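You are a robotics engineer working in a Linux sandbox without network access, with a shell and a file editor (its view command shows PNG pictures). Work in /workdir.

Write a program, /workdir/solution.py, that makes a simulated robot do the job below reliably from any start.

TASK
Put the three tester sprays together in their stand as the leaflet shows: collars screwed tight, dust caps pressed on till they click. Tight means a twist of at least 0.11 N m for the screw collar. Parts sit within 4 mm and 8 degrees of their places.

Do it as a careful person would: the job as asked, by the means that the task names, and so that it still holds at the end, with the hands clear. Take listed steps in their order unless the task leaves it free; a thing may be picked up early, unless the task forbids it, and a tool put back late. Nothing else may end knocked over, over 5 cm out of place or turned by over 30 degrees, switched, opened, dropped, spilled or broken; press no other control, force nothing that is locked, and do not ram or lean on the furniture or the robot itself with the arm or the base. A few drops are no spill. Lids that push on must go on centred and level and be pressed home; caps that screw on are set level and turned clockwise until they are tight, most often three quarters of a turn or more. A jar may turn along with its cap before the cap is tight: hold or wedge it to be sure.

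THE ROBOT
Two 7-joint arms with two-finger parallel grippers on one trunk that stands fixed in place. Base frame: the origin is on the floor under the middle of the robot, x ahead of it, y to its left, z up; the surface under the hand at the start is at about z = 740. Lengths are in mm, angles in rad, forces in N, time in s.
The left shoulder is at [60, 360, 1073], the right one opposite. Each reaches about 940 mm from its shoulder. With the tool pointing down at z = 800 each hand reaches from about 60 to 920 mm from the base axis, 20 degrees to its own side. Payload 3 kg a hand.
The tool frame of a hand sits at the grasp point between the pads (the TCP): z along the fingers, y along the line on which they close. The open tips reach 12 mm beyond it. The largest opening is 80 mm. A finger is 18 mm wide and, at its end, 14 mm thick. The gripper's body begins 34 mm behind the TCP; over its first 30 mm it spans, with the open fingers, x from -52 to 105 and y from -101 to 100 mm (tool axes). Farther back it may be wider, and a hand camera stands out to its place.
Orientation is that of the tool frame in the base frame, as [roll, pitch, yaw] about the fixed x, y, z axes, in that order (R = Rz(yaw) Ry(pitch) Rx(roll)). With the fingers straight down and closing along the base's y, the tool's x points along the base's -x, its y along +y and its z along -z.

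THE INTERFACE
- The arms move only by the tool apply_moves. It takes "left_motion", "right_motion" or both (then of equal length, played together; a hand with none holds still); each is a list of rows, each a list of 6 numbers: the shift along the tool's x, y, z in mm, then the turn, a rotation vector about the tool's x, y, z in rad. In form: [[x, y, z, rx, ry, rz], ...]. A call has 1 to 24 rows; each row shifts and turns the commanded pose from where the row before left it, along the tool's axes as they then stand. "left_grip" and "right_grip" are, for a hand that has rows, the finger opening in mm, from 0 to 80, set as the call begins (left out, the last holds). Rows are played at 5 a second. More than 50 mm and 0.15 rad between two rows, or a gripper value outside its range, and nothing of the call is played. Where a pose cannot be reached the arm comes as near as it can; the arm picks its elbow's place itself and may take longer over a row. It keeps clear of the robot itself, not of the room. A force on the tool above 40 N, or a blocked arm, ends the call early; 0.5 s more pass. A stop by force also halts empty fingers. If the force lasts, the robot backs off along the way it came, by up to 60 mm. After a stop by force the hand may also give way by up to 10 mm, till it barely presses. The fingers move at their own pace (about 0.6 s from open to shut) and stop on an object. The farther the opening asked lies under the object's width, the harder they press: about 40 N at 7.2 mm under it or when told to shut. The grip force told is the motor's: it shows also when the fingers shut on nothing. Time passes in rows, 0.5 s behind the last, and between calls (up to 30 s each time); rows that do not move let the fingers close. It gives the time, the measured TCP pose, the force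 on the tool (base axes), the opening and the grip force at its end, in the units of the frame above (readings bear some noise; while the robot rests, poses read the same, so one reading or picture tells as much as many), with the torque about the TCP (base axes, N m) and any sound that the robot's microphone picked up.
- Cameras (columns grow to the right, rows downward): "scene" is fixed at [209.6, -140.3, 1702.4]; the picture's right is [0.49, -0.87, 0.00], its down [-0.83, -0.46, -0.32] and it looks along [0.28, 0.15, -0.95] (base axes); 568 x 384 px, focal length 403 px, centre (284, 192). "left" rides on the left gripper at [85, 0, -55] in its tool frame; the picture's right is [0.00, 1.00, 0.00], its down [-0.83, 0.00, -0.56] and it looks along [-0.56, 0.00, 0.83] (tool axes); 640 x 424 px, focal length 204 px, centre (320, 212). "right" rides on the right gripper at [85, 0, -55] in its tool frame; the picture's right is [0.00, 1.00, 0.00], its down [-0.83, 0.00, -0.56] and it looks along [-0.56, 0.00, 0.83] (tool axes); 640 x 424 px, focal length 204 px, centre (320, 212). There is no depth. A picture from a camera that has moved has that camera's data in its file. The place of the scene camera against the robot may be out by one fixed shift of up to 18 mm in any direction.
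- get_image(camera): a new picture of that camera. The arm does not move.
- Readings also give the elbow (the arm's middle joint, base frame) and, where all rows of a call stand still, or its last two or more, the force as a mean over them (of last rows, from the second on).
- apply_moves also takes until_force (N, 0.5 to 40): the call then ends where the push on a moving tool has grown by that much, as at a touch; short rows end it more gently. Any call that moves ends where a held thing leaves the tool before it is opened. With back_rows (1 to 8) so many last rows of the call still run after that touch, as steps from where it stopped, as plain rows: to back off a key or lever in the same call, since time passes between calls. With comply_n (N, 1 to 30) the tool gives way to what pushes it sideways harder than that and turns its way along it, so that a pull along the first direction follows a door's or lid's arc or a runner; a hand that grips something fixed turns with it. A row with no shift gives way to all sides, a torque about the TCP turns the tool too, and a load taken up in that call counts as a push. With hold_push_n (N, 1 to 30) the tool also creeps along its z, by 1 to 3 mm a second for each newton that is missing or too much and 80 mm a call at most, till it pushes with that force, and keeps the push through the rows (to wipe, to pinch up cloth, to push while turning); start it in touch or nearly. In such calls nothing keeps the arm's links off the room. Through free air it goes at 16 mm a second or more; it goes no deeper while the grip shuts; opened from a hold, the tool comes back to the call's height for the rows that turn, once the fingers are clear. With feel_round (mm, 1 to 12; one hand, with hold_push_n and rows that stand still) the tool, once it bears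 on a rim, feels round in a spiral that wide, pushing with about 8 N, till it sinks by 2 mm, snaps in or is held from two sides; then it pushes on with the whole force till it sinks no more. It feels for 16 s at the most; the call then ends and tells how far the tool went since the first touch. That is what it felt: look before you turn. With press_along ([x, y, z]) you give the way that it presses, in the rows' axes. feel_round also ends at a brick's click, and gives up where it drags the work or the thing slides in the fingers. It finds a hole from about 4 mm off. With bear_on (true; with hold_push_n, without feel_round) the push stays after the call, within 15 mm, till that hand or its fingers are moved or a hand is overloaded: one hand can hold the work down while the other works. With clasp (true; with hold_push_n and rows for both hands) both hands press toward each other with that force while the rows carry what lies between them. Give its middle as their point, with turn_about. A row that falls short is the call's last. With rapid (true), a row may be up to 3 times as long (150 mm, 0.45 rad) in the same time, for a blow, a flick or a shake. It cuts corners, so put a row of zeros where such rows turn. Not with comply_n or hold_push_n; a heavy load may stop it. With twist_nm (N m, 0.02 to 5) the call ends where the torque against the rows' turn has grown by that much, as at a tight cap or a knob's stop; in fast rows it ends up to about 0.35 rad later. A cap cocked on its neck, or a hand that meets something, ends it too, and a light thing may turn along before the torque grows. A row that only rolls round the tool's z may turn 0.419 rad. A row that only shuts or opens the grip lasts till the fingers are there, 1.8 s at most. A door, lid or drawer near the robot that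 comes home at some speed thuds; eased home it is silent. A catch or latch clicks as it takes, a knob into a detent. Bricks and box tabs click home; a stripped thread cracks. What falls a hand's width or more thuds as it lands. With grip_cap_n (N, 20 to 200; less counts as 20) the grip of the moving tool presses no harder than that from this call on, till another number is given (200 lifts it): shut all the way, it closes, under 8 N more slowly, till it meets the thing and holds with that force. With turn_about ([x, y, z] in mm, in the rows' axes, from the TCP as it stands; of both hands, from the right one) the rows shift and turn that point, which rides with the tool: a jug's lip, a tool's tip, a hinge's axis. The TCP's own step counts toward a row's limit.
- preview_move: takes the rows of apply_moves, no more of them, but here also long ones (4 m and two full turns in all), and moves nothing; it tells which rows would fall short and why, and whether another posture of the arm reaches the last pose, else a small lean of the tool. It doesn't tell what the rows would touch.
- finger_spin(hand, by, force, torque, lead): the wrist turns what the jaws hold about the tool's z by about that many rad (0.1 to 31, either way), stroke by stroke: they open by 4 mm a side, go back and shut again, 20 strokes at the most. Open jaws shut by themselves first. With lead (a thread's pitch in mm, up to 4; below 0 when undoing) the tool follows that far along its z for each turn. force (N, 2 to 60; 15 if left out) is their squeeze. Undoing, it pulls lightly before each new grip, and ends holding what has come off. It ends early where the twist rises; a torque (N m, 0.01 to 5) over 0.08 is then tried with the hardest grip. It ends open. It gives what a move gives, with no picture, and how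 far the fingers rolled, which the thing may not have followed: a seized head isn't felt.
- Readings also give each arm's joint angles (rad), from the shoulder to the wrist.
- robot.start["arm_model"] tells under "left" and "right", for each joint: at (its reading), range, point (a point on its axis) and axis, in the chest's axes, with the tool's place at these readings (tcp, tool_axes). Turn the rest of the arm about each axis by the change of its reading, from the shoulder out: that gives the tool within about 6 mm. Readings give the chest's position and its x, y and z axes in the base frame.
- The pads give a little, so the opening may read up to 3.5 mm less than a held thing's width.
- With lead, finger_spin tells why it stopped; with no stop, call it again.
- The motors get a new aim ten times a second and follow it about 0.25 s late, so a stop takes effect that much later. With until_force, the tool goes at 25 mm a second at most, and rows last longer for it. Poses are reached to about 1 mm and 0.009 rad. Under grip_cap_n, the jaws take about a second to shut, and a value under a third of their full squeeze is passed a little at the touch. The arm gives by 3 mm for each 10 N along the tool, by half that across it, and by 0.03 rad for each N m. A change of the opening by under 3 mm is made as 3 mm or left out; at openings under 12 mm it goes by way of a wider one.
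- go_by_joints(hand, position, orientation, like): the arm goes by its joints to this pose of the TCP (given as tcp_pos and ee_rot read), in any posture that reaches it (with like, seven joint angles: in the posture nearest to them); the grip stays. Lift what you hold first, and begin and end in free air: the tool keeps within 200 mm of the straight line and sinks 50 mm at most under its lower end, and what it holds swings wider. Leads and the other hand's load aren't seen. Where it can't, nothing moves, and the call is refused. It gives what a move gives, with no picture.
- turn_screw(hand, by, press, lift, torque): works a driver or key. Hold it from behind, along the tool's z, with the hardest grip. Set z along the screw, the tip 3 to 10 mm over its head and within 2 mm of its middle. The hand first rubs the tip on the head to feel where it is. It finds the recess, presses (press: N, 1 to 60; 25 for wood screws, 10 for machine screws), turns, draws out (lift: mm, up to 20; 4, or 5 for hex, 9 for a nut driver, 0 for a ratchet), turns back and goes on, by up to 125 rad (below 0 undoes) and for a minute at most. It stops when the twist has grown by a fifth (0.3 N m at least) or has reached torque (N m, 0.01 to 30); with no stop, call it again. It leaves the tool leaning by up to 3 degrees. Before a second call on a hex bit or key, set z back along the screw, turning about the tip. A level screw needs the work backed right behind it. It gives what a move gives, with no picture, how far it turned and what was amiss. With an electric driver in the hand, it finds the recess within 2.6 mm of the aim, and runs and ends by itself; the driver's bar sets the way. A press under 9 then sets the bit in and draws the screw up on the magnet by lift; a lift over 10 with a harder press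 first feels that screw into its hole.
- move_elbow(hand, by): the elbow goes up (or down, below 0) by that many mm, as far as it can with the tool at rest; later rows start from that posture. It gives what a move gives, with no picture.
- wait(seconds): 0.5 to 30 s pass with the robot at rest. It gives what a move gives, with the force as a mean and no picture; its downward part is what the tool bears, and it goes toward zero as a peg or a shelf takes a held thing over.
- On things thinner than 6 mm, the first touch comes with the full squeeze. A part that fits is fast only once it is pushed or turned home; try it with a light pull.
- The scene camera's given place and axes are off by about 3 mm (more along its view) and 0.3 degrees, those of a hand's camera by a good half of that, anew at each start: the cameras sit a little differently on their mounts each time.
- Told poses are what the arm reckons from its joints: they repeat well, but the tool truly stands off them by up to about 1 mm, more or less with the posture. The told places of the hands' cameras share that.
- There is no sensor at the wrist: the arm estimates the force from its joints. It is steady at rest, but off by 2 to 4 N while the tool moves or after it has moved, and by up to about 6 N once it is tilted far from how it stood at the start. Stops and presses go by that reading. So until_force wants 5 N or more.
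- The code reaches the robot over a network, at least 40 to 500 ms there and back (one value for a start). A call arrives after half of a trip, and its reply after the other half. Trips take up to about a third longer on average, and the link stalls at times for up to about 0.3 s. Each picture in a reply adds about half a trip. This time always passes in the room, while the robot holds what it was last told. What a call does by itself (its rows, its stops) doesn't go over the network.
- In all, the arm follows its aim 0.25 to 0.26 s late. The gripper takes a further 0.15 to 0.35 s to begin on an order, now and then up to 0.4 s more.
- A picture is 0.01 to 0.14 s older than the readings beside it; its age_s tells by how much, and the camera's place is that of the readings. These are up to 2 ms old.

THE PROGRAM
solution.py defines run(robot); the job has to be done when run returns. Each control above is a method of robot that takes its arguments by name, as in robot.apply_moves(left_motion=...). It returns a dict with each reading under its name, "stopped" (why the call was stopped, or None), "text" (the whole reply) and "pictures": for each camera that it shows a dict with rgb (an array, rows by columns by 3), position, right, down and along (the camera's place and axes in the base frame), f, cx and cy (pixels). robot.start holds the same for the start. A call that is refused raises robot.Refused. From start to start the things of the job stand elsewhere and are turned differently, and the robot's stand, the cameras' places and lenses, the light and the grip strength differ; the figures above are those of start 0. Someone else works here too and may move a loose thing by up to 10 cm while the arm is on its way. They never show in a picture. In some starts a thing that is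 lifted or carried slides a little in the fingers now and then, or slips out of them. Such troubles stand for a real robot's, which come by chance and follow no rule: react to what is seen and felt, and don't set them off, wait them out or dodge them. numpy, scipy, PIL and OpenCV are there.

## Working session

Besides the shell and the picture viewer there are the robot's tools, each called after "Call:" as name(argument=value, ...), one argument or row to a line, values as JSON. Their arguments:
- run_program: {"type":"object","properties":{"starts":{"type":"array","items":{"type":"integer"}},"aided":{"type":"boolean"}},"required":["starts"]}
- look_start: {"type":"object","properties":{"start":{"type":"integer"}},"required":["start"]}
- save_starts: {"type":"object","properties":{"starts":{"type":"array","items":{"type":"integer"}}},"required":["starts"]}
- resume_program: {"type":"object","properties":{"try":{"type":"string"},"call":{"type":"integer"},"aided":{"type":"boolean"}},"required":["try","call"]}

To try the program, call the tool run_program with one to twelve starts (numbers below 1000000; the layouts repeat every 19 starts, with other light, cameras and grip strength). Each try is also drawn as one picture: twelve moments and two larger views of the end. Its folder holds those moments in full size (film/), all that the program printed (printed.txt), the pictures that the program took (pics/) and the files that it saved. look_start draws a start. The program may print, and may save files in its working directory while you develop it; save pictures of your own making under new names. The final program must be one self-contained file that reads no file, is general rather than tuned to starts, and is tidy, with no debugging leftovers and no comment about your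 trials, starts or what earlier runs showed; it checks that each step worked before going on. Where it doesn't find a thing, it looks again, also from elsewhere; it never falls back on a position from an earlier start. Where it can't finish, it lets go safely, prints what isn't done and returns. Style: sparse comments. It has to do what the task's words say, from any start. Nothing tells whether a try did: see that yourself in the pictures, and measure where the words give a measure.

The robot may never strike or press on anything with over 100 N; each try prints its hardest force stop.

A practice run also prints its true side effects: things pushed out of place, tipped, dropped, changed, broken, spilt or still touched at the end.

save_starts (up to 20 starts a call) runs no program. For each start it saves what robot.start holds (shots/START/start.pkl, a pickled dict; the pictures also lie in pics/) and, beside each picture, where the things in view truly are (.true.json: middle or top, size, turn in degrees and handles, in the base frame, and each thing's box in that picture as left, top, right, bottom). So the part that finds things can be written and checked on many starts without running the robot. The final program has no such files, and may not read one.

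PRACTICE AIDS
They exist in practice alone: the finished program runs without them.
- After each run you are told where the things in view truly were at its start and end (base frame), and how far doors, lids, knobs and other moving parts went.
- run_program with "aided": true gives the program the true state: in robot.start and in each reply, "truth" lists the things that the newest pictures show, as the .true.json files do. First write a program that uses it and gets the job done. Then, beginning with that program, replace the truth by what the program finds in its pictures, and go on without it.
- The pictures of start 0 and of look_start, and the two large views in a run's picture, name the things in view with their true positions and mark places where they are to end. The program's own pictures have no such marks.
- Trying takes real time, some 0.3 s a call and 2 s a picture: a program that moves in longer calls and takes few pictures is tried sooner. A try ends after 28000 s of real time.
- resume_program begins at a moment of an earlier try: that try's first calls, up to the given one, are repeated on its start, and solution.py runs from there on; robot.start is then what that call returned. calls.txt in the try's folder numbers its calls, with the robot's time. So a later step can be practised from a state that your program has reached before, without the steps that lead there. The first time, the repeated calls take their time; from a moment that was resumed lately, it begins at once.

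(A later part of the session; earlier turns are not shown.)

Call:
run_program(
  starts=[19,20,21,22,23,24,25,26,27,28,29,30],
  aided=true,
)

```text
start 19: the program ran to its end; ended at 349 s after 175 calls; force stops 0; side effects: none; picture: runs/021_start19/film.png
truly, at the start (base frame, mm): tester stand middle [631.0, 16.0, 758.0], turned 87.0 degrees; purple spray bottle middle [341.0, -138.0, 799.0], turned 78.0 degrees; mist pump middle [553.0, 234.0, 823.0], turned -91.0 degrees; green spray bottle middle [376.0, -37.0, 799.0], turned -89.0 degrees; mist pump middle [601.0, 233.0, 823.0], turned -91.0 degrees; orange spray bottle middle [466.0, -210.0, 799.0], turned 98.0 degrees; mist pump middle [649.0, 231.0, 823.0], turned -91.0 degrees; tester sign middle [446.0, 23.0, 767.0], turned -96.0 degrees; screw collar middle [373.0, 123.0, 752.0], turned -48.0 degrees; dust cap middle [506.0, -23.0, 756.0], turned 160.0 degrees; screw collar middle [364.0, 218.0, 752.0], turned 85.0 degrees; dust cap middle [531.0, -132.0, 756.0], turned 21.0 degrees; screw collar middle [471.0, -107.0, 752.0], turned -121.0 degrees; dust cap middle [510.0, 79.0, 756.0], turned 140.0 degrees; pump holder middle [601.0, 233.0, 801.0], turned -91.0 degrees; cistern blocks carton middle [549.0, 315.0, 749.0], turned -90.0 degrees
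truly, at the end (base frame, mm): tester stand middle [631.0, 16.0, 758.0], turned 87.0 degrees; purple spray bottle middle [528.0, -82.0, 765.0], turned -119.0 degrees; mist pump middle [535.0, 83.0, 752.0], turned -64.0 degrees; green spray bottle middle [618.0, 18.0, 809.0], turned -94.0 degrees; mist pump middle [690.0, 176.0, 752.0], turned 32.0 degrees; orange spray bottle middle [623.0, 95.0, 809.0], turned 85.0 degrees; mist pump middle [649.0, 231.0, 823.0], turned -91.0 degrees; tester sign middle [446.0, 23.0, 767.0], turned -96.0 degrees; screw collar middle [373.0, 123.0, 752.0], turned -48.0 degrees; dust cap middle [547.0, -8.0, 756.0], turned -174.0 degrees; screw collar middle [490.0, 172.0, 752.0], turned 125.0 degrees; dust cap middle [529.0, -143.0, 756.0], turned 23.0 degrees; screw collar middle [471.0, -107.0, 752.0], turned -121.0 degrees; dust cap middle [480.0, 105.0, 756.0], turned 142.0 degrees; sign holder middle [445.0, 23.0, 749.0], turned -6.0 degrees; pump holder middle [601.0, 233.0, 801.0], turned -91.0 degrees
truly, parts that move: green mailer front wall turns from 90 (shut) to 0 (open) degrees: 0 at the start, 0 to 0 on the way, 0 at the end; green mailer right front ear turns from 90 (shut) to 0 (open) degrees: -0 at the start, -0 to -0 on the way, -0 at the end

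start 20: the program ran to its end; ended at 252 s after 145 calls; force stops 0; side effects: none; picture: runs/021_start20/film.png
truly, at the start (base frame, mm): tester stand middle [717.0, -25.0, 758.0], turned -94.0 degrees; purple spray bottle middle [836.0, -93.0, 799.0], turned -75.0 degrees; mist pump middle [682.0, 160.0, 823.0], turned -100.0 degrees; green spray bottle middle [572.0, -198.0, 799.0], turned 100.0 degrees; mist pump middle [729.0, 152.0, 823.0], turned -100.0 degrees; orange spray bottle middle [540.0, -20.0, 799.0], turned -94.0 degrees; mist pump middle [777.0, 143.0, 823.0], turned -100.0 degrees; tester sign middle [606.0, -21.0, 767.0], turned -100.0 degrees; screw collar middle [482.0, -61.0, 752.0], turned -28.0 degrees; dust cap middle [513.0, -178.0, 756.0], turned 93.0 degrees; screw collar middle [638.0, -207.0, 752.0], turned 179.0 degrees; dust cap middle [753.0, -273.0, 756.0], turned -93.0 degrees; screw collar middle [493.0, 198.0, 752.0], turned -16.0 degrees; dust cap middle [517.0, 100.0, 756.0], turned 98.0 degrees; laundry bar carton middle [559.0, 265.0, 749.0], turned -90.0 degrees; pump holder middle [729.0, 152.0, 801.0], turned -100.0 degrees
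truly, at the end (base frame, mm): tester stand middle [717.0, -25.0, 758.0], turned -94.0 degrees; purple spray bottle middle [836.0, -93.0, 799.0], turned -75.0 degrees; mist pump middle [736.0, 105.0, 748.0], turned -99.0 degrees; green spray bottle middle [572.0, -198.0, 799.0], turned 100.0 degrees; mist pump middle [726.0, -64.0, 789.0], turned 116.0 degrees; orange spray bottle middle [540.0, -20.0, 799.0], turned -94.0 degrees; mist pump middle [777.0, 143.0, 823.0], turned -100.0 degrees; tester sign middle [606.0, -21.0, 767.0], turned -100.0 degrees; screw collar middle [517.0, -74.0, 752.0], turned -34.0 degrees; dust cap middle [513.0, -178.0, 756.0], turned 93.0 degrees; screw collar middle [638.0, -207.0, 752.0], turned 179.0 degrees; dust cap middle [750.0, -241.0, 756.0], turned -80.0 degrees; screw collar middle [652.0, 57.0, 752.0], turned 23.0 degrees; dust cap middle [650.0, -4.0, 753.0], turned 105.0 degrees; sign holder middle [606.0, -21.0, 749.0], turned -10.0 degrees; pump holder middle [729.0, 152.0, 801.0], turned -100.0 degrees
truly, parts that move: green mailer front wall turns from 90 (shut) to 0 (open) degrees: 0 at the start, 0 to 0 on the way, 0 at the end; green mailer left front ear turns from 90 (shut) to 0 (open) degrees: -0 at the start, -0 to -0 on the way, -0 at the end; green mailer right front ear turns from 90 (shut) to 0 (open) degrees: -0 at the start, -0 to -0 on the way, -0 at the end; green mailer right inner wall turns from 90 (shut) to 0 (open) degrees: 0 at the start, 0 to 0 on the way, 0 at the end

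start 21: the program ran to its end; ended at 372 s after 175 calls; force stops 1, the hardest at 40 N; side effects: none; picture: runs/021_start21/film.png
truly, at the start (base frame, mm): tester stand middle [655.0, -72.0, 758.0], turned -92.0 degrees; purple spray bottle middle [731.0, -237.0, 799.0], turned -109.0 degrees; mist pump middle [672.0, 103.0, 823.0], turned -91.0 degrees; green spray bottle middle [758.0, 23.0, 799.0], turned 175.0 degrees; mist pump middle [720.0, 102.0, 823.0], turned -91.0 degrees; orange spray bottle middle [440.0, -182.0, 799.0], turned -79.0 degrees; mist pump middle [768.0, 101.0, 823.0], turned -91.0 degrees; tester sign middle [522.0, -18.0, 767.0], turned -92.0 degrees; screw collar middle [584.0, 174.0, 752.0], turned -54.0 degrees; dust cap middle [546.0, -240.0, 756.0], turned 117.0 degrees; screw collar middle [460.0, 53.0, 752.0], turned -29.0 degrees; dust cap middle [769.0, -153.0, 756.0], turned -42.0 degrees; screw collar middle [767.0, 174.0, 752.0], turned 116.0 degrees; dust cap middle [483.0, -255.0, 756.0], turned -153.0 degrees; laundry bar carton middle [509.0, 265.0, 749.0], turned -90.0 degrees; cistern blocks carton middle [649.0, 265.0, 749.0], turned -90.0 degrees
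truly, at the end (base frame, mm): tester stand middle [655.0, -72.0, 758.0], turned -92.0 degrees; purple spray bottle middle [670.0, 5.0, 809.0], turned -93.0 degrees; mist pump middle [673.0, 102.0, 823.0], turned -143.0 degrees; green spray bottle middle [669.0, -73.0, 809.0], turned 88.0 degrees; mist pump middle [805.0, 9.0, 748.0], turned -168.0 degrees; orange spray bottle middle [439.0, -182.0, 799.0], turned -79.0 degrees; mist pump middle [768.0, 101.0, 823.0], turned -91.0 degrees; tester sign middle [522.0, -18.0, 767.0], turned -92.0 degrees; screw collar middle [584.0, 174.0, 752.0], turned -54.0 degrees; dust cap middle [626.0, -130.0, 774.0], turned 173.0 degrees; screw collar middle [565.0, 9.0, 752.0], turned -161.0 degrees; dust cap middle [728.0, -87.0, 756.0], turned -6.0 degrees; screw collar middle [767.0, 174.0, 752.0], turned 116.0 degrees; dust cap middle [483.0, -255.0, 756.0], turned -153.0 degrees; pump holder middle [720.0, 102.0, 801.0], turned -91.0 degrees; cistern blocks carton middle [649.0, 265.0, 749.0], turned -90.0 degrees
truly, parts that move: green mailer front wall turns from 90 (shut) to 0 (open) degrees: 0 at the start, 0 to 0 on the way, 0 at the end; green mailer left front ear turns from 90 (shut) to 0 (open) degrees: -0 at the start, -0 to -0 on the way, -0 at the end; green mailer right front ear turns from 90 (shut) to 0 (open) degrees: -0 at the start, -0 to -0 on the way, -0 at the end; green mailer left inner wall turns from 90 (shut) to 0 (open) degrees: 0 at the start, 0 to 0 on the way, 0 at the end; green mailer right outer wall turns from 90 (shut) to 0 (open) degrees: -0 at the start, -0 to -0 on the way, -0 at the end; green mailer right lid wing turns from 90 (shut) to 0 (open) degrees: 0 at the start, 0 to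 0 on the way, 0 at the end

start 22: the program ran to its end; ended at 415 s after 188 calls; force stops 1, the hardest at 45 N; side effects: none; picture: runs/021_start22/film.png
truly, at the start (base frame, mm): tester stand middle [702.0, 2.0, 758.0], turned -93.0 degrees; purple spray bottle middle [655.0, -160.0, 799.0], turned 27.0 degrees; mist pump middle [695.0, 193.0, 823.0], turned -75.0 degrees; green spray bottle middle [765.0, -160.0, 799.0], turned 164.0 degrees; mist pump middle [742.0, 205.0, 823.0], turned -75.0 degrees; orange spray bottle middle [803.0, 30.0, 799.0], turned -99.0 degrees; mist pump middle [788.0, 218.0, 823.0], turned -75.0 degrees; tester sign middle [571.0, -36.0, 767.0], turned -112.0 degrees; screw collar middle [506.0, 224.0, 752.0], turned 91.0 degrees; dust cap middle [496.0, -175.0, 756.0], turned -49.0 degrees; screw collar middle [473.0, -84.0, 752.0], turned 171.0 degrees; dust cap middle [554.0, 209.0, 756.0], turned 14.0 degrees; screw collar middle [574.0, 121.0, 752.0], turned -92.0 degrees; dust cap middle [589.0, -217.0, 756.0], turned 80.0 degrees; pump holder middle [742.0, 205.0, 801.0], turned -75.0 degrees; cistern blocks carton middle [699.0, 315.0, 749.0], turned -90.0 degrees
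truly, at the end (base frame, mm): tester stand middle [702.0, 2.0, 758.0], turned -93.0 degrees; purple spray bottle middle [644.0, -179.0, 799.0], turned -6.0 degrees; mist pump middle [713.0, 0.0, 829.0], turned -34.0 degrees; green spray bottle middle [715.0, 2.0, 809.0], turned -93.0 degrees; mist pump middle [716.0, -79.0, 864.0], turned -67.0 degrees; orange spray bottle middle [711.0, -77.0, 809.0], turned -93.0 degrees; mist pump middle [788.0, 218.0, 823.0], turned -75.0 degrees; tester sign middle [570.0, -36.0, 767.0], turned -112.0 degrees; screw collar middle [513.0, 207.0, 752.0], turned 97.0 degrees; dust cap middle [618.0, -127.0, 753.0], turned -80.0 degrees; screw collar middle [473.0, -84.0, 752.0], turned 171.0 degrees; dust cap middle [633.0, 43.0, 753.0], turned -74.0 degrees; screw collar middle [589.0, 107.0, 752.0], turned -83.0 degrees; dust cap middle [589.0, -217.0, 756.0], turned 80.0 degrees; sign holder middle [571.0, -36.0, 749.0], turned -22.0 degrees; pump holder middle [742.0, 205.0, 801.0], turned -75.0 degrees
truly, parts that move: green mailer front wall turns from 90 (shut) to 0 (open) degrees: 0 at the start, 0 to 0 on the way, 0 at the end; green mailer right front ear turns from 90 (shut) to 0 (open) degrees: -0 at the start, -0 to -0 on the way, -0 at the end; green mailer left front ear turns from 90 (shut) to 0 (open) degrees: -0 at the start, -0 to -0 on the way, -0 at the end

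start 23: the program ran to its end; ended at 97 s after 46 calls; force stops 0; side effects: ts bottle2 is still touched; picture: runs/021_start23/film.png
truly, at the start (base frame, mm): tester stand middle [682.0, -91.0, 758.0], turned -105.0 degrees; purple spray bottle middle [441.0, -273.0, 799.0], turned -49.0 degrees; mist pump middle [629.0, 189.0, 823.0], turned -93.0 degrees; green spray bottle middle [750.0, -293.0, 799.0], turned -131.0 degrees; mist pump middle [677.0, 187.0, 823.0], turned -93.0 degrees; orange spray bottle middle [512.0, -240.0, 799.0], turned 71.0 degrees; mist pump middle [725.0, 185.0, 823.0], turned -93.0 degrees; tester sign middle [536.0, -34.0, 767.0], turned -113.0 degrees; screw collar middle [463.0, 155.0, 752.0], turned -146.0 degrees; dust cap middle [582.0, -256.0, 756.0], turned -147.0 degrees; screw collar middle [589.0, 102.0, 752.0], turned 63.0 degrees; dust cap middle [638.0, -257.0, 756.0], turned -23.0 degrees; screw collar middle [423.0, 22.0, 752.0], turned 155.0 degrees; dust cap middle [447.0, -124.0, 756.0], turned -42.0 degrees; pump holder middle [677.0, 187.0, 801.0], turned -93.0 degrees; cistern blocks carton middle [649.0, 265.0, 749.0], turned -90.0 degrees
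truly, at the end (base frame, mm): tester stand middle [682.0, -91.0, 758.0], turned -105.0 degrees; purple spray bottle middle [441.0, -273.0, 799.0], turned -49.0 degrees; mist pump middle [629.0, 189.0, 823.0], turned -93.0 degrees; green spray bottle middle [693.0, -95.0, 809.0], turned -104.0 degrees; mist pump middle [677.0, 187.0, 823.0], turned -93.0 degrees; orange spray bottle middle [674.0, -169.0, 809.0], turned 75.0 degrees; mist pump middle [725.0, 185.0, 823.0], turned -93.0 degrees; tester sign middle [536.0, -34.0, 767.0], turned -113.0 degrees; screw collar middle [463.0, 155.0, 752.0], turned -146.0 degrees; dust cap middle [582.0, -256.0, 756.0], turned -147.0 degrees; screw collar middle [589.0, 102.0, 752.0], turned 63.0 degrees; dust cap middle [638.0, -257.0, 756.0], turned -23.0 degrees; screw collar middle [423.0, 22.0, 752.0], turned 155.0 degrees; dust cap middle [447.0, -124.0, 756.0], turned -42.0 degrees; sign holder middle [536.0, -34.0, 749.0], turned -23.0 degrees; tester spray leaflet middle [943.0, 8.0, 873.0], turned -107.0 degrees
truly, parts that move: green mailer front wall turns from 90 (shut) to 0 (open) degrees: 0 at the start, 0 to 0 on the way, 0 at the end; green mailer right front ear turns from 90 (shut) to 0 (open) degrees: -0 at the start, -0 to -0 on the way, -0 at the end

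start 24: the program ran to its end; ended at 65 s after 40 calls; force stops 0; side effects: ts bottle2 is still touched; picture: runs/021_start24/film.png
truly, at the start (base frame, mm): tester stand middle [554.0, -9.0, 758.0], turned -84.0 degrees; purple spray bottle middle [554.0, -225.0, 799.0], turned 30.0 degrees; mist pump middle [555.0, 213.0, 823.0], turned -83.0 degrees; green spray bottle middle [685.0, -35.0, 799.0], turned 93.0 degrees; mist pump middle [602.0, 218.0, 823.0], turned -83.0 degrees; orange spray bottle middle [673.0, 59.0, 799.0], turned 90.0 degrees; mist pump middle [650.0, 224.0, 823.0], turned -83.0 degrees; tester sign middle [442.0, 38.0, 767.0], turned -78.0 degrees; screw collar middle [419.0, 163.0, 752.0], turned -63.0 degrees; dust cap middle [642.0, 127.0, 756.0], turned 2.0 degrees; screw collar middle [357.0, 186.0, 752.0], turned 167.0 degrees; dust cap middle [646.0, -163.0, 756.0], turned 106.0 degrees; screw collar middle [421.0, -164.0, 752.0], turned 141.0 degrees; dust cap middle [345.0, -27.0, 756.0], turned 8.0 degrees; pump holder middle [602.0, 218.0, 801.0], turned -83.0 degrees; cistern blocks carton middle [549.0, 315.0, 749.0], turned -90.0 degrees
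truly, at the end (base frame, mm): tester stand middle [554.0, -9.0, 758.0], turned -84.0 degrees; purple spray bottle middle [554.0, -225.0, 799.0], turned 30.0 degrees; green spray bottle middle [566.0, -8.0, 809.0], turned 95.0 degrees; mist pump middle [602.0, 218.0, 823.0], turned -83.0 degrees; orange spray bottle middle [574.0, -84.0, 859.0], turned 96.0 degrees; mist pump middle [650.0, 224.0, 823.0], turned -83.0 degrees; tester sign middle [442.0, 38.0, 767.0], turned -78.0 degrees; dust cap middle [642.0, 127.0, 756.0], turned 2.0 degrees; screw collar middle [357.0, 186.0, 752.0], turned 167.0 degrees; dust cap middle [646.0, -163.0, 756.0], turned 106.0 degrees; screw collar middle [421.0, -164.0, 752.0], turned 141.0 degrees; dust cap middle [345.0, -27.0, 756.0], turned 8.0 degrees; sign holder middle [442.0, 38.0, 749.0], turned 12.0 degrees; tester spray leaflet middle [857.0, 27.0, 873.0], turned -83.0 degrees; pump holder middle [602.0, 218.0, 801.0], turned -83.0 degrees; thumb nut middle [605.0, -555.0, 747.0], turned -90.0 degrees
truly, parts that move: green mailer front wall turns from 90 (shut) to 0 (open) degrees: 0 at the start, 0 to 0 on the way, 0 at the end; green mailer right front ear turns from 90 (shut) to 0 (open) degrees: -0 at the start, -0 to -0 on the way, -0 at the end

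start 25: the program ran to its end; ended at 310 s after 180 calls; force stops 0; side effects: none; picture: runs/021_start25/film.png
truly, at the start (base frame, mm): tester stand middle [602.0, 124.0, 758.0], turned -88.0 degrees; purple spray bottle middle [408.0, 38.0, 799.0], turned 51.0 degrees; mist pump middle [510.0, 316.0, 823.0], turned -93.0 degrees; green spray bottle middle [642.0, -64.0, 799.0], turned -157.0 degrees; mist pump middle [558.0, 313.0, 823.0], turned -93.0 degrees; orange spray bottle middle [472.0, -36.0, 799.0], turned 150.0 degrees; mist pump middle [606.0, 310.0, 823.0], turned -93.0 degrees; tester sign middle [481.0, 106.0, 767.0], turned -89.0 degrees; screw collar middle [783.0, 314.0, 752.0], turned 20.0 degrees; dust cap middle [425.0, 293.0, 756.0], turned 150.0 degrees; screw collar middle [420.0, -103.0, 752.0], turned 35.0 degrees; dust cap middle [409.0, 211.0, 756.0], turned 131.0 degrees; screw collar middle [511.0, -120.0, 752.0], turned 38.0 degrees; dust cap middle [731.0, 154.0, 756.0], turned 162.0 degrees; pump holder middle [558.0, 313.0, 801.0], turned -93.0 degrees; laundry bar carton middle [459.0, 415.0, 749.0], turned -90.0 degrees
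truly, at the end (base frame, mm): tester stand middle [602.0, 124.0, 758.0], turned -88.0 degrees; purple spray bottle middle [539.0, 103.0, 791.0], turned 84.0 degrees; mist pump middle [510.0, 315.0, 823.0], turned -79.0 degrees; green spray bottle middle [614.0, 125.0, 809.0], turned -87.0 degrees; mist pump middle [530.0, 237.0, 752.0], turned -41.0 degrees; orange spray bottle middle [616.0, 46.0, 809.0], turned 92.0 degrees; mist pump middle [606.0, 310.0, 823.0], turned -93.0 degrees; tester sign middle [476.0, 106.0, 767.0], turned -89.0 degrees; screw collar middle [783.0, 314.0, 752.0], turned 20.0 degrees; dust cap middle [425.0, 293.0, 756.0], turned 150.0 degrees; screw collar middle [420.0, -103.0, 752.0], turned 35.0 degrees; dust cap middle [579.0, 77.0, 774.0], turned -180.0 degrees; screw collar middle [513.0, -121.0, 752.0], turned 38.0 degrees; dust cap middle [731.0, 154.0, 756.0], turned 162.0 degrees; tester spray leaflet middle [874.0, 47.0, 873.0], turned -92.0 degrees; pump holder middle [558.0, 313.0, 801.0], turned -93.0 degrees
truly, parts that move: green mailer right front ear turns from 90 (shut) to 0 (open) degrees: -0 at the start, -0 to -0 on the way, -0 at the end; green mailer front wall turns from 90 (shut) to 0 (open) degrees: 0 at the start, 0 to 0 on the way, 0 at the end

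start 26: the program ran to its end; ended at 38 s after 16 calls; force stops 0; side effects: none; picture: runs/021_start26/film.png
truly, at the start (base frame, mm): tester stand middle [669.0, 115.0, 758.0], turned -88.0 degrees; purple spray bottle middle [553.0, -92.0, 799.0], turned -74.0 degrees; mist pump middle [624.0, 290.0, 823.0], turned -88.0 degrees; green spray bottle middle [855.0, -108.0, 799.0], turned 44.0 degrees; mist pump middle [672.0, 292.0, 823.0], turned -88.0 degrees; orange spray bottle middle [697.0, -68.0, 799.0], turned 40.0 degrees; mist pump middle [720.0, 294.0, 823.0], turned -88.0 degrees; tester sign middle [555.0, 111.0, 767.0], turned -95.0 degrees; screw collar middle [560.0, 284.0, 752.0], turned 87.0 degrees; dust cap middle [508.0, 292.0, 756.0], turned 179.0 degrees; screw collar middle [448.0, 74.0, 752.0], turned 3.0 degrees; dust cap middle [470.0, -18.0, 756.0], turned 6.0 degrees; screw collar middle [787.0, 153.0, 752.0], turned 176.0 degrees; dust cap middle [454.0, -121.0, 756.0], turned -127.0 degrees; pump holder middle [672.0, 292.0, 801.0], turned -88.0 degrees; laundry bar carton middle [509.0, 415.0, 749.0], turned -90.0 degrees
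truly, at the end (base frame, mm): tester stand middle [669.0, 115.0, 758.0], turned -88.0 degrees; purple spray bottle middle [553.0, -92.0, 799.0], turned -74.0 degrees; mist pump middle [624.0, 290.0, 823.0], turned -88.0 degrees; green spray bottle middle [855.0, -108.0, 799.0], turned 44.0 degrees; mist pump middle [672.0, 292.0, 823.0], turned -88.0 degrees; orange spray bottle middle [697.0, -68.0, 799.0], turned 40.0 degrees; mist pump middle [720.0, 294.0, 823.0], turned -88.0 degrees; tester sign middle [555.0, 111.0, 767.0], turned -95.0 degrees; screw collar middle [560.0, 284.0, 752.0], turned 87.0 degrees; dust cap middle [508.0, 292.0, 756.0], turned 179.0 degrees; screw collar middle [448.0, 74.0, 752.0], turned 3.0 degrees; dust cap middle [470.0, -18.0, 756.0], turned 6.0 degrees; screw collar middle [787.0, 153.0, 752.0], turned 176.0 degrees; dust cap middle [454.0, -121.0, 756.0], turned -127.0 degrees; header sign middle [875.0, -433.0, 786.0], turned 0.0 degrees; thumb nut middle [705.0, -399.0, 747.0], turned -90.0 degrees
truly, parts that move: green mailer right front ear turns from 90 (shut) to 0 (open) degrees: -0 at the start, -0 to -0 on the way, -0 at the end; green mailer front wall turns from 90 (shut) to 0 (open) degrees: 0 at the start, 0 to 0 on the way, 0 at the end; green mailer right outer wall turns from 90 (shut) to 0 (open) degrees: -0 at the start, -0 to -0 on the way, -0 at the end

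start 27: the program ran to its end; ended at 359 s after 177 calls; force stops 0; side effects: none; picture: runs/021_start27/film.png
truly, at the start (base frame, mm): tester stand middle [662.0, -88.0, 758.0], turned -90.0 degrees; purple spray bottle middle [648.0, -250.0, 799.0], turned -13.0 degrees; mist pump middle [655.0, 99.0, 823.0], turned -87.0 degrees; green spray bottle middle [727.0, -263.0, 799.0], turned -140.0 degrees; mist pump middle [703.0, 102.0, 823.0], turned -87.0 degrees; orange spray bottle middle [494.0, -272.0, 799.0], turned -108.0 degrees; mist pump middle [751.0, 104.0, 823.0], turned -87.0 degrees; tester sign middle [548.0, -70.0, 767.0], turned -114.0 degrees; screw collar middle [478.0, 117.0, 752.0], turned -161.0 degrees; dust cap middle [466.0, -129.0, 756.0], turned 131.0 degrees; screw collar middle [563.0, -217.0, 752.0], turned 22.0 degrees; dust cap middle [804.0, -292.0, 756.0], turned 11.0 degrees; screw collar middle [562.0, 142.0, 752.0], turned 30.0 degrees; dust cap middle [436.0, -196.0, 756.0], turned -90.0 degrees; laundry bar carton middle [509.0, 215.0, 749.0], turned -90.0 degrees; pump holder middle [703.0, 102.0, 801.0], turned -87.0 degrees
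truly, at the end (base frame, mm): tester stand middle [662.0, -88.0, 758.0], turned -90.0 degrees; purple spray bottle middle [674.0, -10.0, 809.0], turned 90.0 degrees; mist pump middle [640.0, 43.0, 752.0], turned -111.0 degrees; green spray bottle middle [675.0, -87.0, 809.0], turned -88.0 degrees; mist pump middle [790.0, -73.0, 748.0], turned 19.0 degrees; orange spray bottle middle [494.0, -271.0, 799.0], turned -108.0 degrees; mist pump middle [751.0, 104.0, 823.0], turned -87.0 degrees; tester sign middle [551.0, -72.0, 767.0], turned -113.0 degrees; screw collar middle [478.0, 117.0, 752.0], turned -161.0 degrees; dust cap middle [463.0, -128.0, 756.0], turned 131.0 degrees; screw collar middle [563.0, -217.0, 752.0], turned 22.0 degrees; dust cap middle [804.0, -292.0, 756.0], turned 11.0 degrees; screw collar middle [623.0, 160.0, 752.0], turned 26.0 degrees; dust cap middle [490.0, -111.0, 753.0], turned -172.0 degrees; sign holder middle [548.0, -70.0, 749.0], turned -23.0 degrees; pump holder middle [703.0, 102.0, 801.0], turned -87.0 degrees
truly, parts that move: green mailer left front ear turns from 90 (shut) to 0 (open) degrees: -0 at the start, -0 to -0 on the way, -0 at the end; green mailer front wall turns from 90 (shut) to 0 (open) degrees: 0 at the start, 0 to 0 on the way, 0 at the end; green mailer right inner wall turns from 90 (shut) to 0 (open) degrees: 0 at the start, 0 to 0 on the way, 0 at the end

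start 28: the program ran to its end; ended at 36 s after 16 calls; force stops 0; side effects: none; picture: runs/021_start28/film.png
truly, at the start (base frame, mm): tester stand middle [699.0, 9.0, 758.0], turned -92.0 degrees; purple spray bottle middle [569.0, 98.0, 799.0], turned 26.0 degrees; mist pump middle [727.0, 174.0, 823.0], turned -89.0 degrees; green spray bottle middle [823.0, -1.0, 799.0], turned 116.0 degrees; mist pump middle [775.0, 175.0, 823.0], turned -89.0 degrees; orange spray bottle middle [791.0, -175.0, 799.0], turned 133.0 degrees; mist pump middle [823.0, 176.0, 823.0], turned -89.0 degrees; tester sign middle [576.0, -45.0, 767.0], turned -108.0 degrees; screw collar middle [808.0, 99.0, 752.0], turned 132.0 degrees; dust cap middle [546.0, 228.0, 756.0], turned 20.0 degrees; screw collar middle [647.0, 236.0, 752.0], turned 109.0 degrees; dust cap middle [555.0, -217.0, 756.0], turned 146.0 degrees; screw collar middle [800.0, 252.0, 752.0], turned 98.0 degrees; dust cap middle [481.0, -72.0, 756.0], turned -48.0 degrees; laundry bar carton middle [559.0, 315.0, 749.0], turned -90.0 degrees; green mailer right inner wall middle [609.0, 414.0, 741.0], turned to 0.0 degrees (shut 90.0, open 0.0)
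truly, at the end (base frame, mm): tester stand middle [699.0, 9.0, 758.0], turned -92.0 degrees; purple spray bottle middle [569.0, 98.0, 799.0], turned 26.0 degrees; mist pump middle [727.0, 174.0, 823.0], turned -89.0 degrees; green spray bottle middle [823.0, -1.0, 799.0], turned 116.0 degrees; mist pump middle [775.0, 175.0, 823.0], turned -89.0 degrees; orange spray bottle middle [791.0, -175.0, 799.0], turned 133.0 degrees; mist pump middle [823.0, 176.0, 823.0], turned -89.0 degrees; tester sign middle [576.0, -45.0, 767.0], turned -108.0 degrees; screw collar middle [808.0, 99.0, 752.0], turned 132.0 degrees; dust cap middle [546.0, 228.0, 756.0], turned 20.0 degrees; screw collar middle [647.0, 236.0, 752.0], turned 109.0 degrees; dust cap middle [555.0, -217.0, 756.0], turned 146.0 degrees; screw collar middle [800.0, 252.0, 752.0], turned 98.0 degrees; dust cap middle [481.0, -72.0, 756.0], turned -48.0 degrees; tester spray leaflet middle [984.0, 95.0, 873.0], turned -94.0 degrees; pump holder middle [775.0, 175.0, 801.0], turned -89.0 degrees
truly, parts that move: green mailer right inner wall turns from 90 (shut) to 0 (open) degrees: 0 at the start, 0 to 0 on the way, 0 at the end; green mailer front wall turns from 90 (shut) to 0 (open) degrees: 0 at the start, 0 to 0 on the way, 0 at the end; green mailer right front ear turns from 90 (shut) to 0 (open) degrees: -0 at the start, -0 to -0 on the way, -0 at the end; green mailer left front ear turns from 90 (shut) to 0 (open) degrees: -0 at the start, -0 to -0 on the way, -0 at the end

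start 29: the program crashed; ended at 50 s after 27 calls; force stops 0; side effects: none; picture: runs/021_start29/film.png
truly, at the start (base frame, mm): tester stand middle [604.0, -30.0, 758.0], turned -91.0 degrees; purple spray bottle middle [729.0, -30.0, 799.0], turned 178.0 degrees; mist pump middle [599.0, 187.0, 823.0], turned -89.0 degrees; green spray bottle middle [710.0, -152.0, 799.0], turned 97.0 degrees; mist pump middle [647.0, 188.0, 823.0], turned -89.0 degrees; orange spray bottle middle [421.0, 77.0, 799.0], turned -146.0 degrees; mist pump middle [695.0, 189.0, 823.0], turned -89.0 degrees; tester sign middle [507.0, 18.0, 767.0], turned -92.0 degrees; screw collar middle [452.0, 148.0, 752.0], turned -76.0 degrees; dust cap middle [763.0, -209.0, 756.0], turned -165.0 degrees; screw collar middle [494.0, 222.0, 752.0], turned 61.0 degrees; dust cap middle [435.0, -43.0, 756.0], turned -134.0 degrees; screw collar middle [434.0, -121.0, 752.0], turned 170.0 degrees; dust cap middle [503.0, -205.0, 756.0], turned -105.0 degrees; pump holder middle [647.0, 188.0, 801.0], turned -89.0 degrees; cistern blocks carton middle [599.0, 315.0, 749.0], turned -90.0 degrees
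truly, at the end (base frame, mm): tester stand middle [604.0, -30.0, 758.0], turned -91.0 degrees; purple spray bottle middle [729.0, -30.0, 799.0], turned 178.0 degrees; mist pump middle [599.0, 187.0, 823.0], turned -89.0 degrees; green spray bottle middle [710.0, -152.0, 799.0], turned 97.0 degrees; mist pump middle [647.0, 188.0, 823.0], turned -89.0 degrees; orange spray bottle middle [421.0, 77.0, 799.0], turned -146.0 degrees; mist pump middle [695.0, 189.0, 823.0], turned -89.0 degrees; tester sign middle [507.0, 18.0, 767.0], turned -92.0 degrees; screw collar middle [452.0, 148.0, 752.0], turned -76.0 degrees; dust cap middle [763.0, -209.0, 756.0], turned -165.0 degrees; screw collar middle [494.0, 222.0, 752.0], turned 61.0 degrees; dust cap middle [435.0, -43.0, 756.0], turned -134.0 degrees; screw collar middle [434.0, -121.0, 752.0], turned 170.0 degrees; dust cap middle [503.0, -205.0, 756.0], turned -105.0 degrees; sign holder middle [507.0, 18.0, 749.0], turned -2.0 degrees; green mailer front wall middle [425.0, 595.0, 741.0], turned to 0.0 degrees (shut 90.0, open 0.0)
truly, parts that move: green mailer front wall turns from 90 (shut) to 0 (open) degrees: 0 at the start, 0 to 0 on the way, 0 at the end; green mailer right front ear turns from 90 (shut) to 0 (open) degrees: -0 at the start, -0 to -0 on the way, -0 at the end
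Traceback (most recent call last):
  File "solution.py", line 1723, in run
    job.survey(); grip=job.grip; dropped=[]
    ~~~~~~~~~~^^
  File "solution.py", line 1662, in g
    try: return f(self,*a,**k)
                ~^^^^^^^^^^^^^
  File "solution.py", line 1145, in survey
    missing = self.take_stock(views)
  File "solution.py", line 1155, in take_stock
    and not thing.seated and not self.recognise(thing, views)]
                                 ~~~~~~~~~~~~~~^^^^^^^^^^^^^^
  File "solution.py", line 1174, in recognise
    seen = self.locate(thing, views, moves_of(thing.kind) + shifts(0.3 * UP), place)
                                     ~~~~~~~~^^^^^^^^^^^^
  File "solution.py", line 488, in moves_of
    return TUMBLE if thing.fallen else SLIDE if thing.kind in ('cap', 'collar', 'pump') else SWIVEL
                     ^^^^^^^^^^^^
AttributeError: 'str' object has no attribute 'fallen'

start 30: the program ran to its end; ended at 36 s after 16 calls; force stops 0; side effects: none; picture: runs/021_start30/film.png
truly, at the start (base frame, mm): tester stand middle [789.0, 71.0, 758.0], turned 81.0 degrees; purple spray bottle middle [739.0, -143.0, 799.0], turned 133.0 degrees; mist pump middle [739.0, 265.0, 823.0], turned -77.0 degrees; green spray bottle middle [865.0, -131.0, 799.0], turned -27.0 degrees; mist pump middle [785.0, 276.0, 823.0], turned -77.0 degrees; orange spray bottle middle [618.0, -130.0, 799.0], turned 93.0 degrees; mist pump middle [832.0, 286.0, 823.0], turned -77.0 degrees; tester sign middle [678.0, 68.0, 767.0], turned -78.0 degrees; screw collar middle [640.0, 305.0, 752.0], turned 72.0 degrees; dust cap middle [537.0, 287.0, 756.0], turned 32.0 degrees; screw collar middle [571.0, -38.0, 752.0], turned 4.0 degrees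; dust cap middle [543.0, 58.0, 756.0], turned 153.0 degrees; screw collar middle [591.0, 153.0, 752.0], turned -1.0 degrees; dust cap middle [601.0, 84.0, 756.0], turned 173.0 degrees; laundry bar carton middle [609.0, 365.0, 749.0], turned -90.0 degrees; pump holder middle [785.0, 276.0, 801.0], turned -77.0 degrees
truly, at the end (base frame, mm): tester stand middle [789.0, 71.0, 758.0], turned 81.0 degrees; purple spray bottle middle [739.0, -143.0, 799.0], turned 133.0 degrees; mist pump middle [739.0, 265.0, 823.0], turned -77.0 degrees; green spray bottle middle [865.0, -131.0, 799.0], turned -27.0 degrees; mist pump middle [785.0, 276.0, 823.0], turned -77.0 degrees; orange spray bottle middle [618.0, -130.0, 799.0], turned 93.0 degrees; mist pump middle [832.0, 286.0, 823.0], turned -77.0 degrees; tester sign middle [678.0, 68.0, 767.0], turned -78.0 degrees; screw collar middle [640.0, 305.0, 752.0], turned 72.0 degrees; dust cap middle [537.0, 287.0, 756.0], turned 32.0 degrees; screw collar middle [571.0, -38.0, 752.0], turned 4.0 degrees; dust cap middle [543.0, 58.0, 756.0], turned 153.0 degrees; screw collar middle [591.0, 153.0, 752.0], turned -1.0 degrees; dust cap middle [601.0, 84.0, 756.0], turned 173.0 degrees; sign holder middle [678.0, 68.0, 749.0], turned 12.0 degrees; thumb nut middle [805.0, -449.0, 747.0], turned -90.0 degrees
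truly, parts that move: green mailer right front ear turns from 90 (shut) to 0 (open) degrees: -0 at the start, -0 to -0 on the way, -0 at the end; green mailer front wall turns from 90 (shut) to 0 (open) degrees: 0 at the start, 0 to 0 on the way, 0 at the end
```

```bash
cd /workdir; for s in 20 23 24 26 28 30; do echo "=== $s"; tail -22 runs/021_start$s/log.txt | grep -v "^ *\(File\|~\|\^\|return\|try\)" | cut -c1-200 | tail -9; done; echo; grep -h "limit" runs/021_start*/log.txt | cut -c1-250; head -12 runs/021_start29/log.txt | cut -c1-150
```

```text
=== 20
#132 226s     r 15 {'grip': 80.0} [750.7 -242.4 864.2] yaw -1.658 F [-0.3 0.0 2.0] Mz -0.17 op 79.70 
#135 229s CLOSE cap [750.0, -241.0, 756.0] 133 135
#135 229s AT collar [652.0, 57.0, 752.0] tilt 0 yaw 23.00 [740.0, 764.0]
#137 237s     l 17 {'grip': 80.0} [652.3 56.5 865.4] yaw -1.976 F [-0.6 -0.1 -0.7] Mz 0.01 op 80.00 
#140 240s CLOSE collar [652.0, 57.0, 752.0] 138 140
#140 240s AT cap [650.0, -4.0, 753.0] tilt 90 yaw 105.00 [734.0, 772.0]
#142 249s     r 18 {'grip': 80.0} [650.2 -5.2 863.6] yaw -1.469 F [0.4 0.1 0.4] Mz -0.04 op 79.70 
#145 252s CLOSE cap [650.0, -4.0, 753.0] 143 145
#145 252s END real 364
=== 23
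#46 97s TROUBLE in place the orange did not reach its place
#46 97s Traceback (most recent call last):
    if p: job.carry(p)
    self.place(plan.arm)
    self.sink(arm, pose(0), stroke)
    raise Trouble(f'the {arm.grasp.thing.kind} did not reach its place')
<run_path>.Trouble: the orange did not reach its place

#46 97s END real 156
=== 24
#40 65s Traceback (most recent call last):
    if p: job.carry(p)
    self.place(plan.arm)
    self.check_grasp(arm, views[0])
    _S['fit']=(0,0.,0.); g=arm.grasp; before=_true(view.load); ld=view.load; _cg(self,arm,view); s=Grasp(ld,view.hand.pos,view.hand.axes)
    raise Trouble(f'the {load.kind} has left the hand')
<run_path>.Trouble: the orange has left the hand

#40 65s END real 124
=== 26
    self.grip(plan)
    views = [self.look_from(arm, self.vantage(arm, over), open_width(thing.kind, twist))]
    self.travel(arm, pose, grip)
    self.route(arm, goal, grip)
    arm.move(*over, goal, rest=2, grip=grip)
    raise Trouble(f'the {self.side} arm fell short')
<run_path>.Trouble: the right arm fell short

#16 38s END real 58
=== 28
    self.grip(plan)
    views = [self.look_from(arm, self.vantage(arm, over), open_width(thing.kind, twist))]
    self.travel(arm, pose, grip)
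    self.route(arm, goal, grip)
    arm.move(*over, goal, rest=2, grip=grip)
    raise Trouble(f'the {self.side} arm fell short')
<run_path>.Trouble: the right arm fell short

#16 36s END real 55
=== 30
    self.grip(plan)
    views = [self.look_from(arm, self.vantage(arm, over), open_width(thing.kind, twist))]
    self.travel(arm, pose, grip)
    self.route(arm, goal, grip)
    arm.move(*over, goal, rest=2, grip=grip)
    raise Trouble(f'the {self.side} arm fell short')
<run_path>.Trouble: the right arm fell short

#16 36s END real 58

#76 157s     l 12 {} [767.6 173.4 817.3] yaw 1.394 F [0.6 1.2 3.2] Mz -0.24 op 52.50 stopped in row 11 (left hand): the force on the tool passed its limit at 40 N (the readings are from after the stop); the commanded pose is now the measured one
#76 157s TROUBLE in pick the left arm was stopped: stopped in row 11 (left hand): the force on the tool passed its limit at 40 N (the readings are from after the stop); the commanded pose is now the measured one
#176 387s     r 13 {} [625.9 -125.2 868.4] yaw -2.697 F [0.8 -0.3 -1.3] Mz -0.16 op 80.00 stopped in row 11 (right hand): the force on the tool passed its limit at 45 N (the readings are from after the stop); the commanded pose is now the measured on
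#176 387s the right arm was stopped: stopped in row 11 (right hand): the force on the tool passed its limit at 45 N (the readings are from after the stop); the commanded pose is now the measured one
#0 0s SURVEY  real 0
#2 5s     r 6 {'grip': 80.0} [399.5 -170.0 1044.6] yaw 3.142 F [-1.0 -0.9 -0.2] Mz 0.08 op 80.00 
#4 8s     r 8 {'grip': 80.0} [659.9 -170.6 1044.8] yaw 3.142 F [-0.2 -0.7 -1.1] Mz -0.09 op 80.00 
#6 11s     r 10 {'grip': 80.0} [559.6 -0.0 1045.0] yaw -2.089 F [-0.9 -0.8 -0.7] Mz -0.09 op 80.00 
#9 18s     l 12 {'grip': 80.0} [400.2 170.0 1044.8] yaw -3.134 F [-0.2 0.3 0.4] Mz 0.08 op 80.00 
#11 21s     l 8 {'grip': 80.0} [660.4 170.2 1045.1] yaw 3.140 F [0.1 1.1 -0.7] Mz 0.14 op 80.00 
#13 24s     l 10 {'grip': 80.0} [560.2 0.1 1045.0] yaw 2.094 F [-0.7 -2.2 -1.1] Mz 0.07 op 80.00 
#15 32s     l 9 {'grip': 80.0} [639.6 300.1 1044.7] yaw 2.243 F [-2.2 -0.4 -0.3] Mz 0.07 op 80.00 
#17 35s     l 9 {'grip': 80.0} [720.0 59.7 1044.8] yaw -3.140 F [1.0 0.4 -0.9] Mz 0.00 op 80.00 
#19 38s     l 8 {'grip': 80.0} [480.2 19.4 1045.0] yaw -2.442 F [0.6 -1.2 0.3] Mz 0.04 op 80.00 
#22 45s     r 12 {'grip': 80.0} [639.5 -299.6 1044.8] yaw -2.241 F [-0.7 -0.3 -0.1] Mz -0.04 op 80.00 
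#24 48s     r 9 {'grip': 80.0} [719.3 -60.3 1044.3] yaw -3.142 F [0.1 0.7 -1.0] Mz 0.01 op 80.00 
```

```bash
cd /workdir && for s in 19 20 21 22 25 27; do echo "=== $s"; grep " DROP \| AT \|CLOSE" runs/021_start$s/log.txt | grep -v CLOSE | cut -c1-110; done
```

```text
=== 19
#55 109s DROP pump [569.6 183.9 1006.8]
#68 135s DROP pump [607.5 201.3 1006.4]
#87 170s DROP collar [458.0 173.9 868.0]
#101 196s DROP cap [529.1 -14.5 853.0]
#120 230s DROP purple [418.7 -115.6 883.3]
#138 263s AT purple [528.0, -82.0, 765.0] tilt 90 yaw -119.00 [740.0, 790.0]
#142 270s AT pump [535.0, 83.0, 752.0] tilt 90 yaw -64.00 [738.0, 765.0]
#147 282s AT pump [690.0, 176.0, 752.0] tilt 91 yaw 32.00 [738.0, 765.0]
#151 291s AT cap [547.0, -8.0, 756.0] tilt 0 yaw -174.00 [740.0, 772.0]
#156 304s AT collar [490.0, 172.0, 752.0] tilt 0 yaw 125.00 [740.0, 764.0]
#161 316s AT cap [529.0, -143.0, 756.0] tilt 0 yaw 23.00 [740.0, 772.0]
#166 328s AT collar [471.0, -107.0, 752.0] tilt 0 yaw -121.00 [740.0, 764.0]
#170 336s AT cap [480.0, 105.0, 756.0] tilt 0 yaw 142.00 [740.0, 772.0]
=== 20
#21 44s DROP pump [682.1 159.8 1002.1]
#34 63s DROP pump [730.1 118.6 1006.1]
#49 89s DROP collar [598.6 97.6 877.4]
#62 109s DROP collar [482.5 -61.6 877.3]
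#76 129s DROP cap [623.5 36.3 888.3]
#90 150s DROP cap [754.6 -272.8 831.6]
#112 182s AT purple [836.0, -93.0, 799.0] tilt 0 yaw -75.00 [740.0, 858.0]
#117 193s AT pump [736.0, 105.0, 748.0] tilt 85 yaw -99.00 [726.0, 770.0]
#122 204s AT pump [726.0, -64.0, 789.0] tilt 119 yaw 116.00 [744.0, 833.0]
#127 216s AT collar [517.0, -74.0, 752.0] tilt 0 yaw -34.00 [740.0, 764.0]
#131 222s AT cap [750.0, -241.0, 756.0] tilt 0 yaw -80.00 [740.0, 772.0]
#135 229s AT collar [652.0, 57.0, 752.0] tilt 0 yaw 23.00 [740.0, 764.0]
#140 240s AT cap [650.0, -4.0, 753.0] tilt 90 yaw 105.00 [734.0, 772.0]
=== 21
#55 118s DROP pump [671.9 103.4 942.2]
#68 142s DROP pump [699.9 32.0 1010.6]
#87 181s DROP collar [515.9 18.4 859.9]
#101 212s DROP cap [742.8 -111.6 862.4]
#114 238s DROP cap [612.0 -150.2 891.5]
#125 260s DROP orange [438.6 -181.6 827.5]
#143 294s AT pump [673.0, 102.0, 823.0] tilt 0 yaw -143.00 [754.0, 892.0]
#147 303s AT pump [805.0, 9.0, 748.0] tilt 85 yaw -168.00 [728.0, 768.0]
#151 309s AT orange [439.0, -182.0, 799.0] tilt 0 yaw -79.00 [740.0, 858.0]
#156 323s AT cap [626.0, -130.0, 774.0] tilt 0 yaw 173.00 [758.0, 790.0]
#160 331s AT collar [565.0, 9.0, 752.0] tilt 180 yaw -161.00 [740.0, 764.0]
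#165 344s AT cap [728.0, -87.0, 756.0] tilt 0 yaw -6.00 [740.0, 772.0]
#170 358s AT collar [767.0, 174.0, 752.0] tilt 0 yaw 116.00 [740.0, 764.0]
=== 22
#57 130s DROP pump [715.6 0.7 1023.8]
#70 156s DROP pump [710.6 -75.6 1023.4]
#83 182s DROP collar [573.1 119.8 828.9]
#97 216s DROP collar [509.0 223.3 829.5]
#111 246s DROP cap [654.0 79.0 902.5]
#124 273s DROP cap [612.9 -120.6 891.4]
#136 296s DROP purple [656.6 -159.6 857.7]
#154 330s AT purple [654.0, -159.0, 799.0] tilt 0 yaw 27.00 [740.0, 858.0]
#159 344s AT pump [712.0, 0.0, 829.0] tilt 0 yaw -27.00 [760.0, 898.0]
#163 353s AT pump [716.0, -79.0, 864.0] tilt 11 yaw -67.00 [793.0, 934.0]
#167 361s AT collar [513.0, 207.0, 752.0] tilt 0 yaw 97.00 [740.0, 764.0]
#172 375s AT cap [618.0, -127.0, 753.0] tilt 90 yaw -80.00 [734.0, 772.0]
#179 393s AT cap [633.0, 43.0, 753.0] tilt 89 yaw -74.00 [736.0, 771.0]
#184 406s AT collar [589.0, 107.0, 752.0] tilt 0 yaw -83.00 [740.0, 764.0]
=== 25
#55 96s DROP pump [509.7 315.9 942.0]
#68 115s DROP pump [569.1 263.9 1006.9]
#79 131s DROP collar [783.0 313.7 754.5]
#91 153s DROP collar [510.9 -119.8 784.3]
#105 175s DROP cap [730.1 154.7 828.6]
#118 198s DROP cap [538.9 108.3 901.7]
#131 219s DROP purple [440.9 66.2 942.9]
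#149 248s AT purple [539.0, 103.0, 791.0] tilt 67 yaw 84.00 [745.0, 837.0]
#154 259s AT pump [510.0, 315.0, 823.0] tilt 0 yaw -79.00 [754.0, 892.0]
#158 266s AT pump [530.0, 237.0, 752.0] tilt 90 yaw -41.00 [738.0, 766.0]
#162 273s AT collar [783.0, 314.0, 752.0] tilt 0 yaw 20.00 [740.0, 764.0]
#166 281s AT cap [579.0, 77.0, 774.0] tilt 0 yaw -180.00 [758.0, 790.0]
#170 287s AT collar [513.0, -121.0, 752.0] tilt 0 yaw 38.00 [740.0, 764.0]
#175 299s AT cap [731.0, 154.0, 756.0] tilt 0 yaw 162.00 [740.0, 772.0]
=== 27
#58 116s DROP pump [669.7 12.0 1019.4]
#72 145s DROP pump [690.7 26.1 1010.9]
#84 166s DROP collar [479.1 116.7 754.6]
#104 204s DROP cap [491.3 -154.6 856.5]
#126 248s DROP orange [493.7 -270.9 857.3]
#144 280s AT pump [640.0, 43.0, 752.0] tilt 90 yaw -111.00 [738.0, 766.0]
#148 289s AT pump [790.0, -73.0, 748.0] tilt 85 yaw 19.00 [728.0, 768.0]
#153 302s AT orange [494.0, -271.0, 799.0] tilt 0 yaw -108.00 [740.0, 858.0]
#157 310s AT collar [478.0, 117.0, 752.0] tilt 0 yaw -161.00 [740.0, 764.0]
#162 322s AT cap [463.0, -128.0, 756.0] tilt 0 yaw 131.00 [740.0, 772.0]
#167 334s AT collar [623.0, 160.0, 752.0] tilt 0 yaw 26.00 [740.0, 764.0]
#172 346s AT cap [490.0, -111.0, 753.0] tilt 90 yaw -172.00 [737.0, 770.0]
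```

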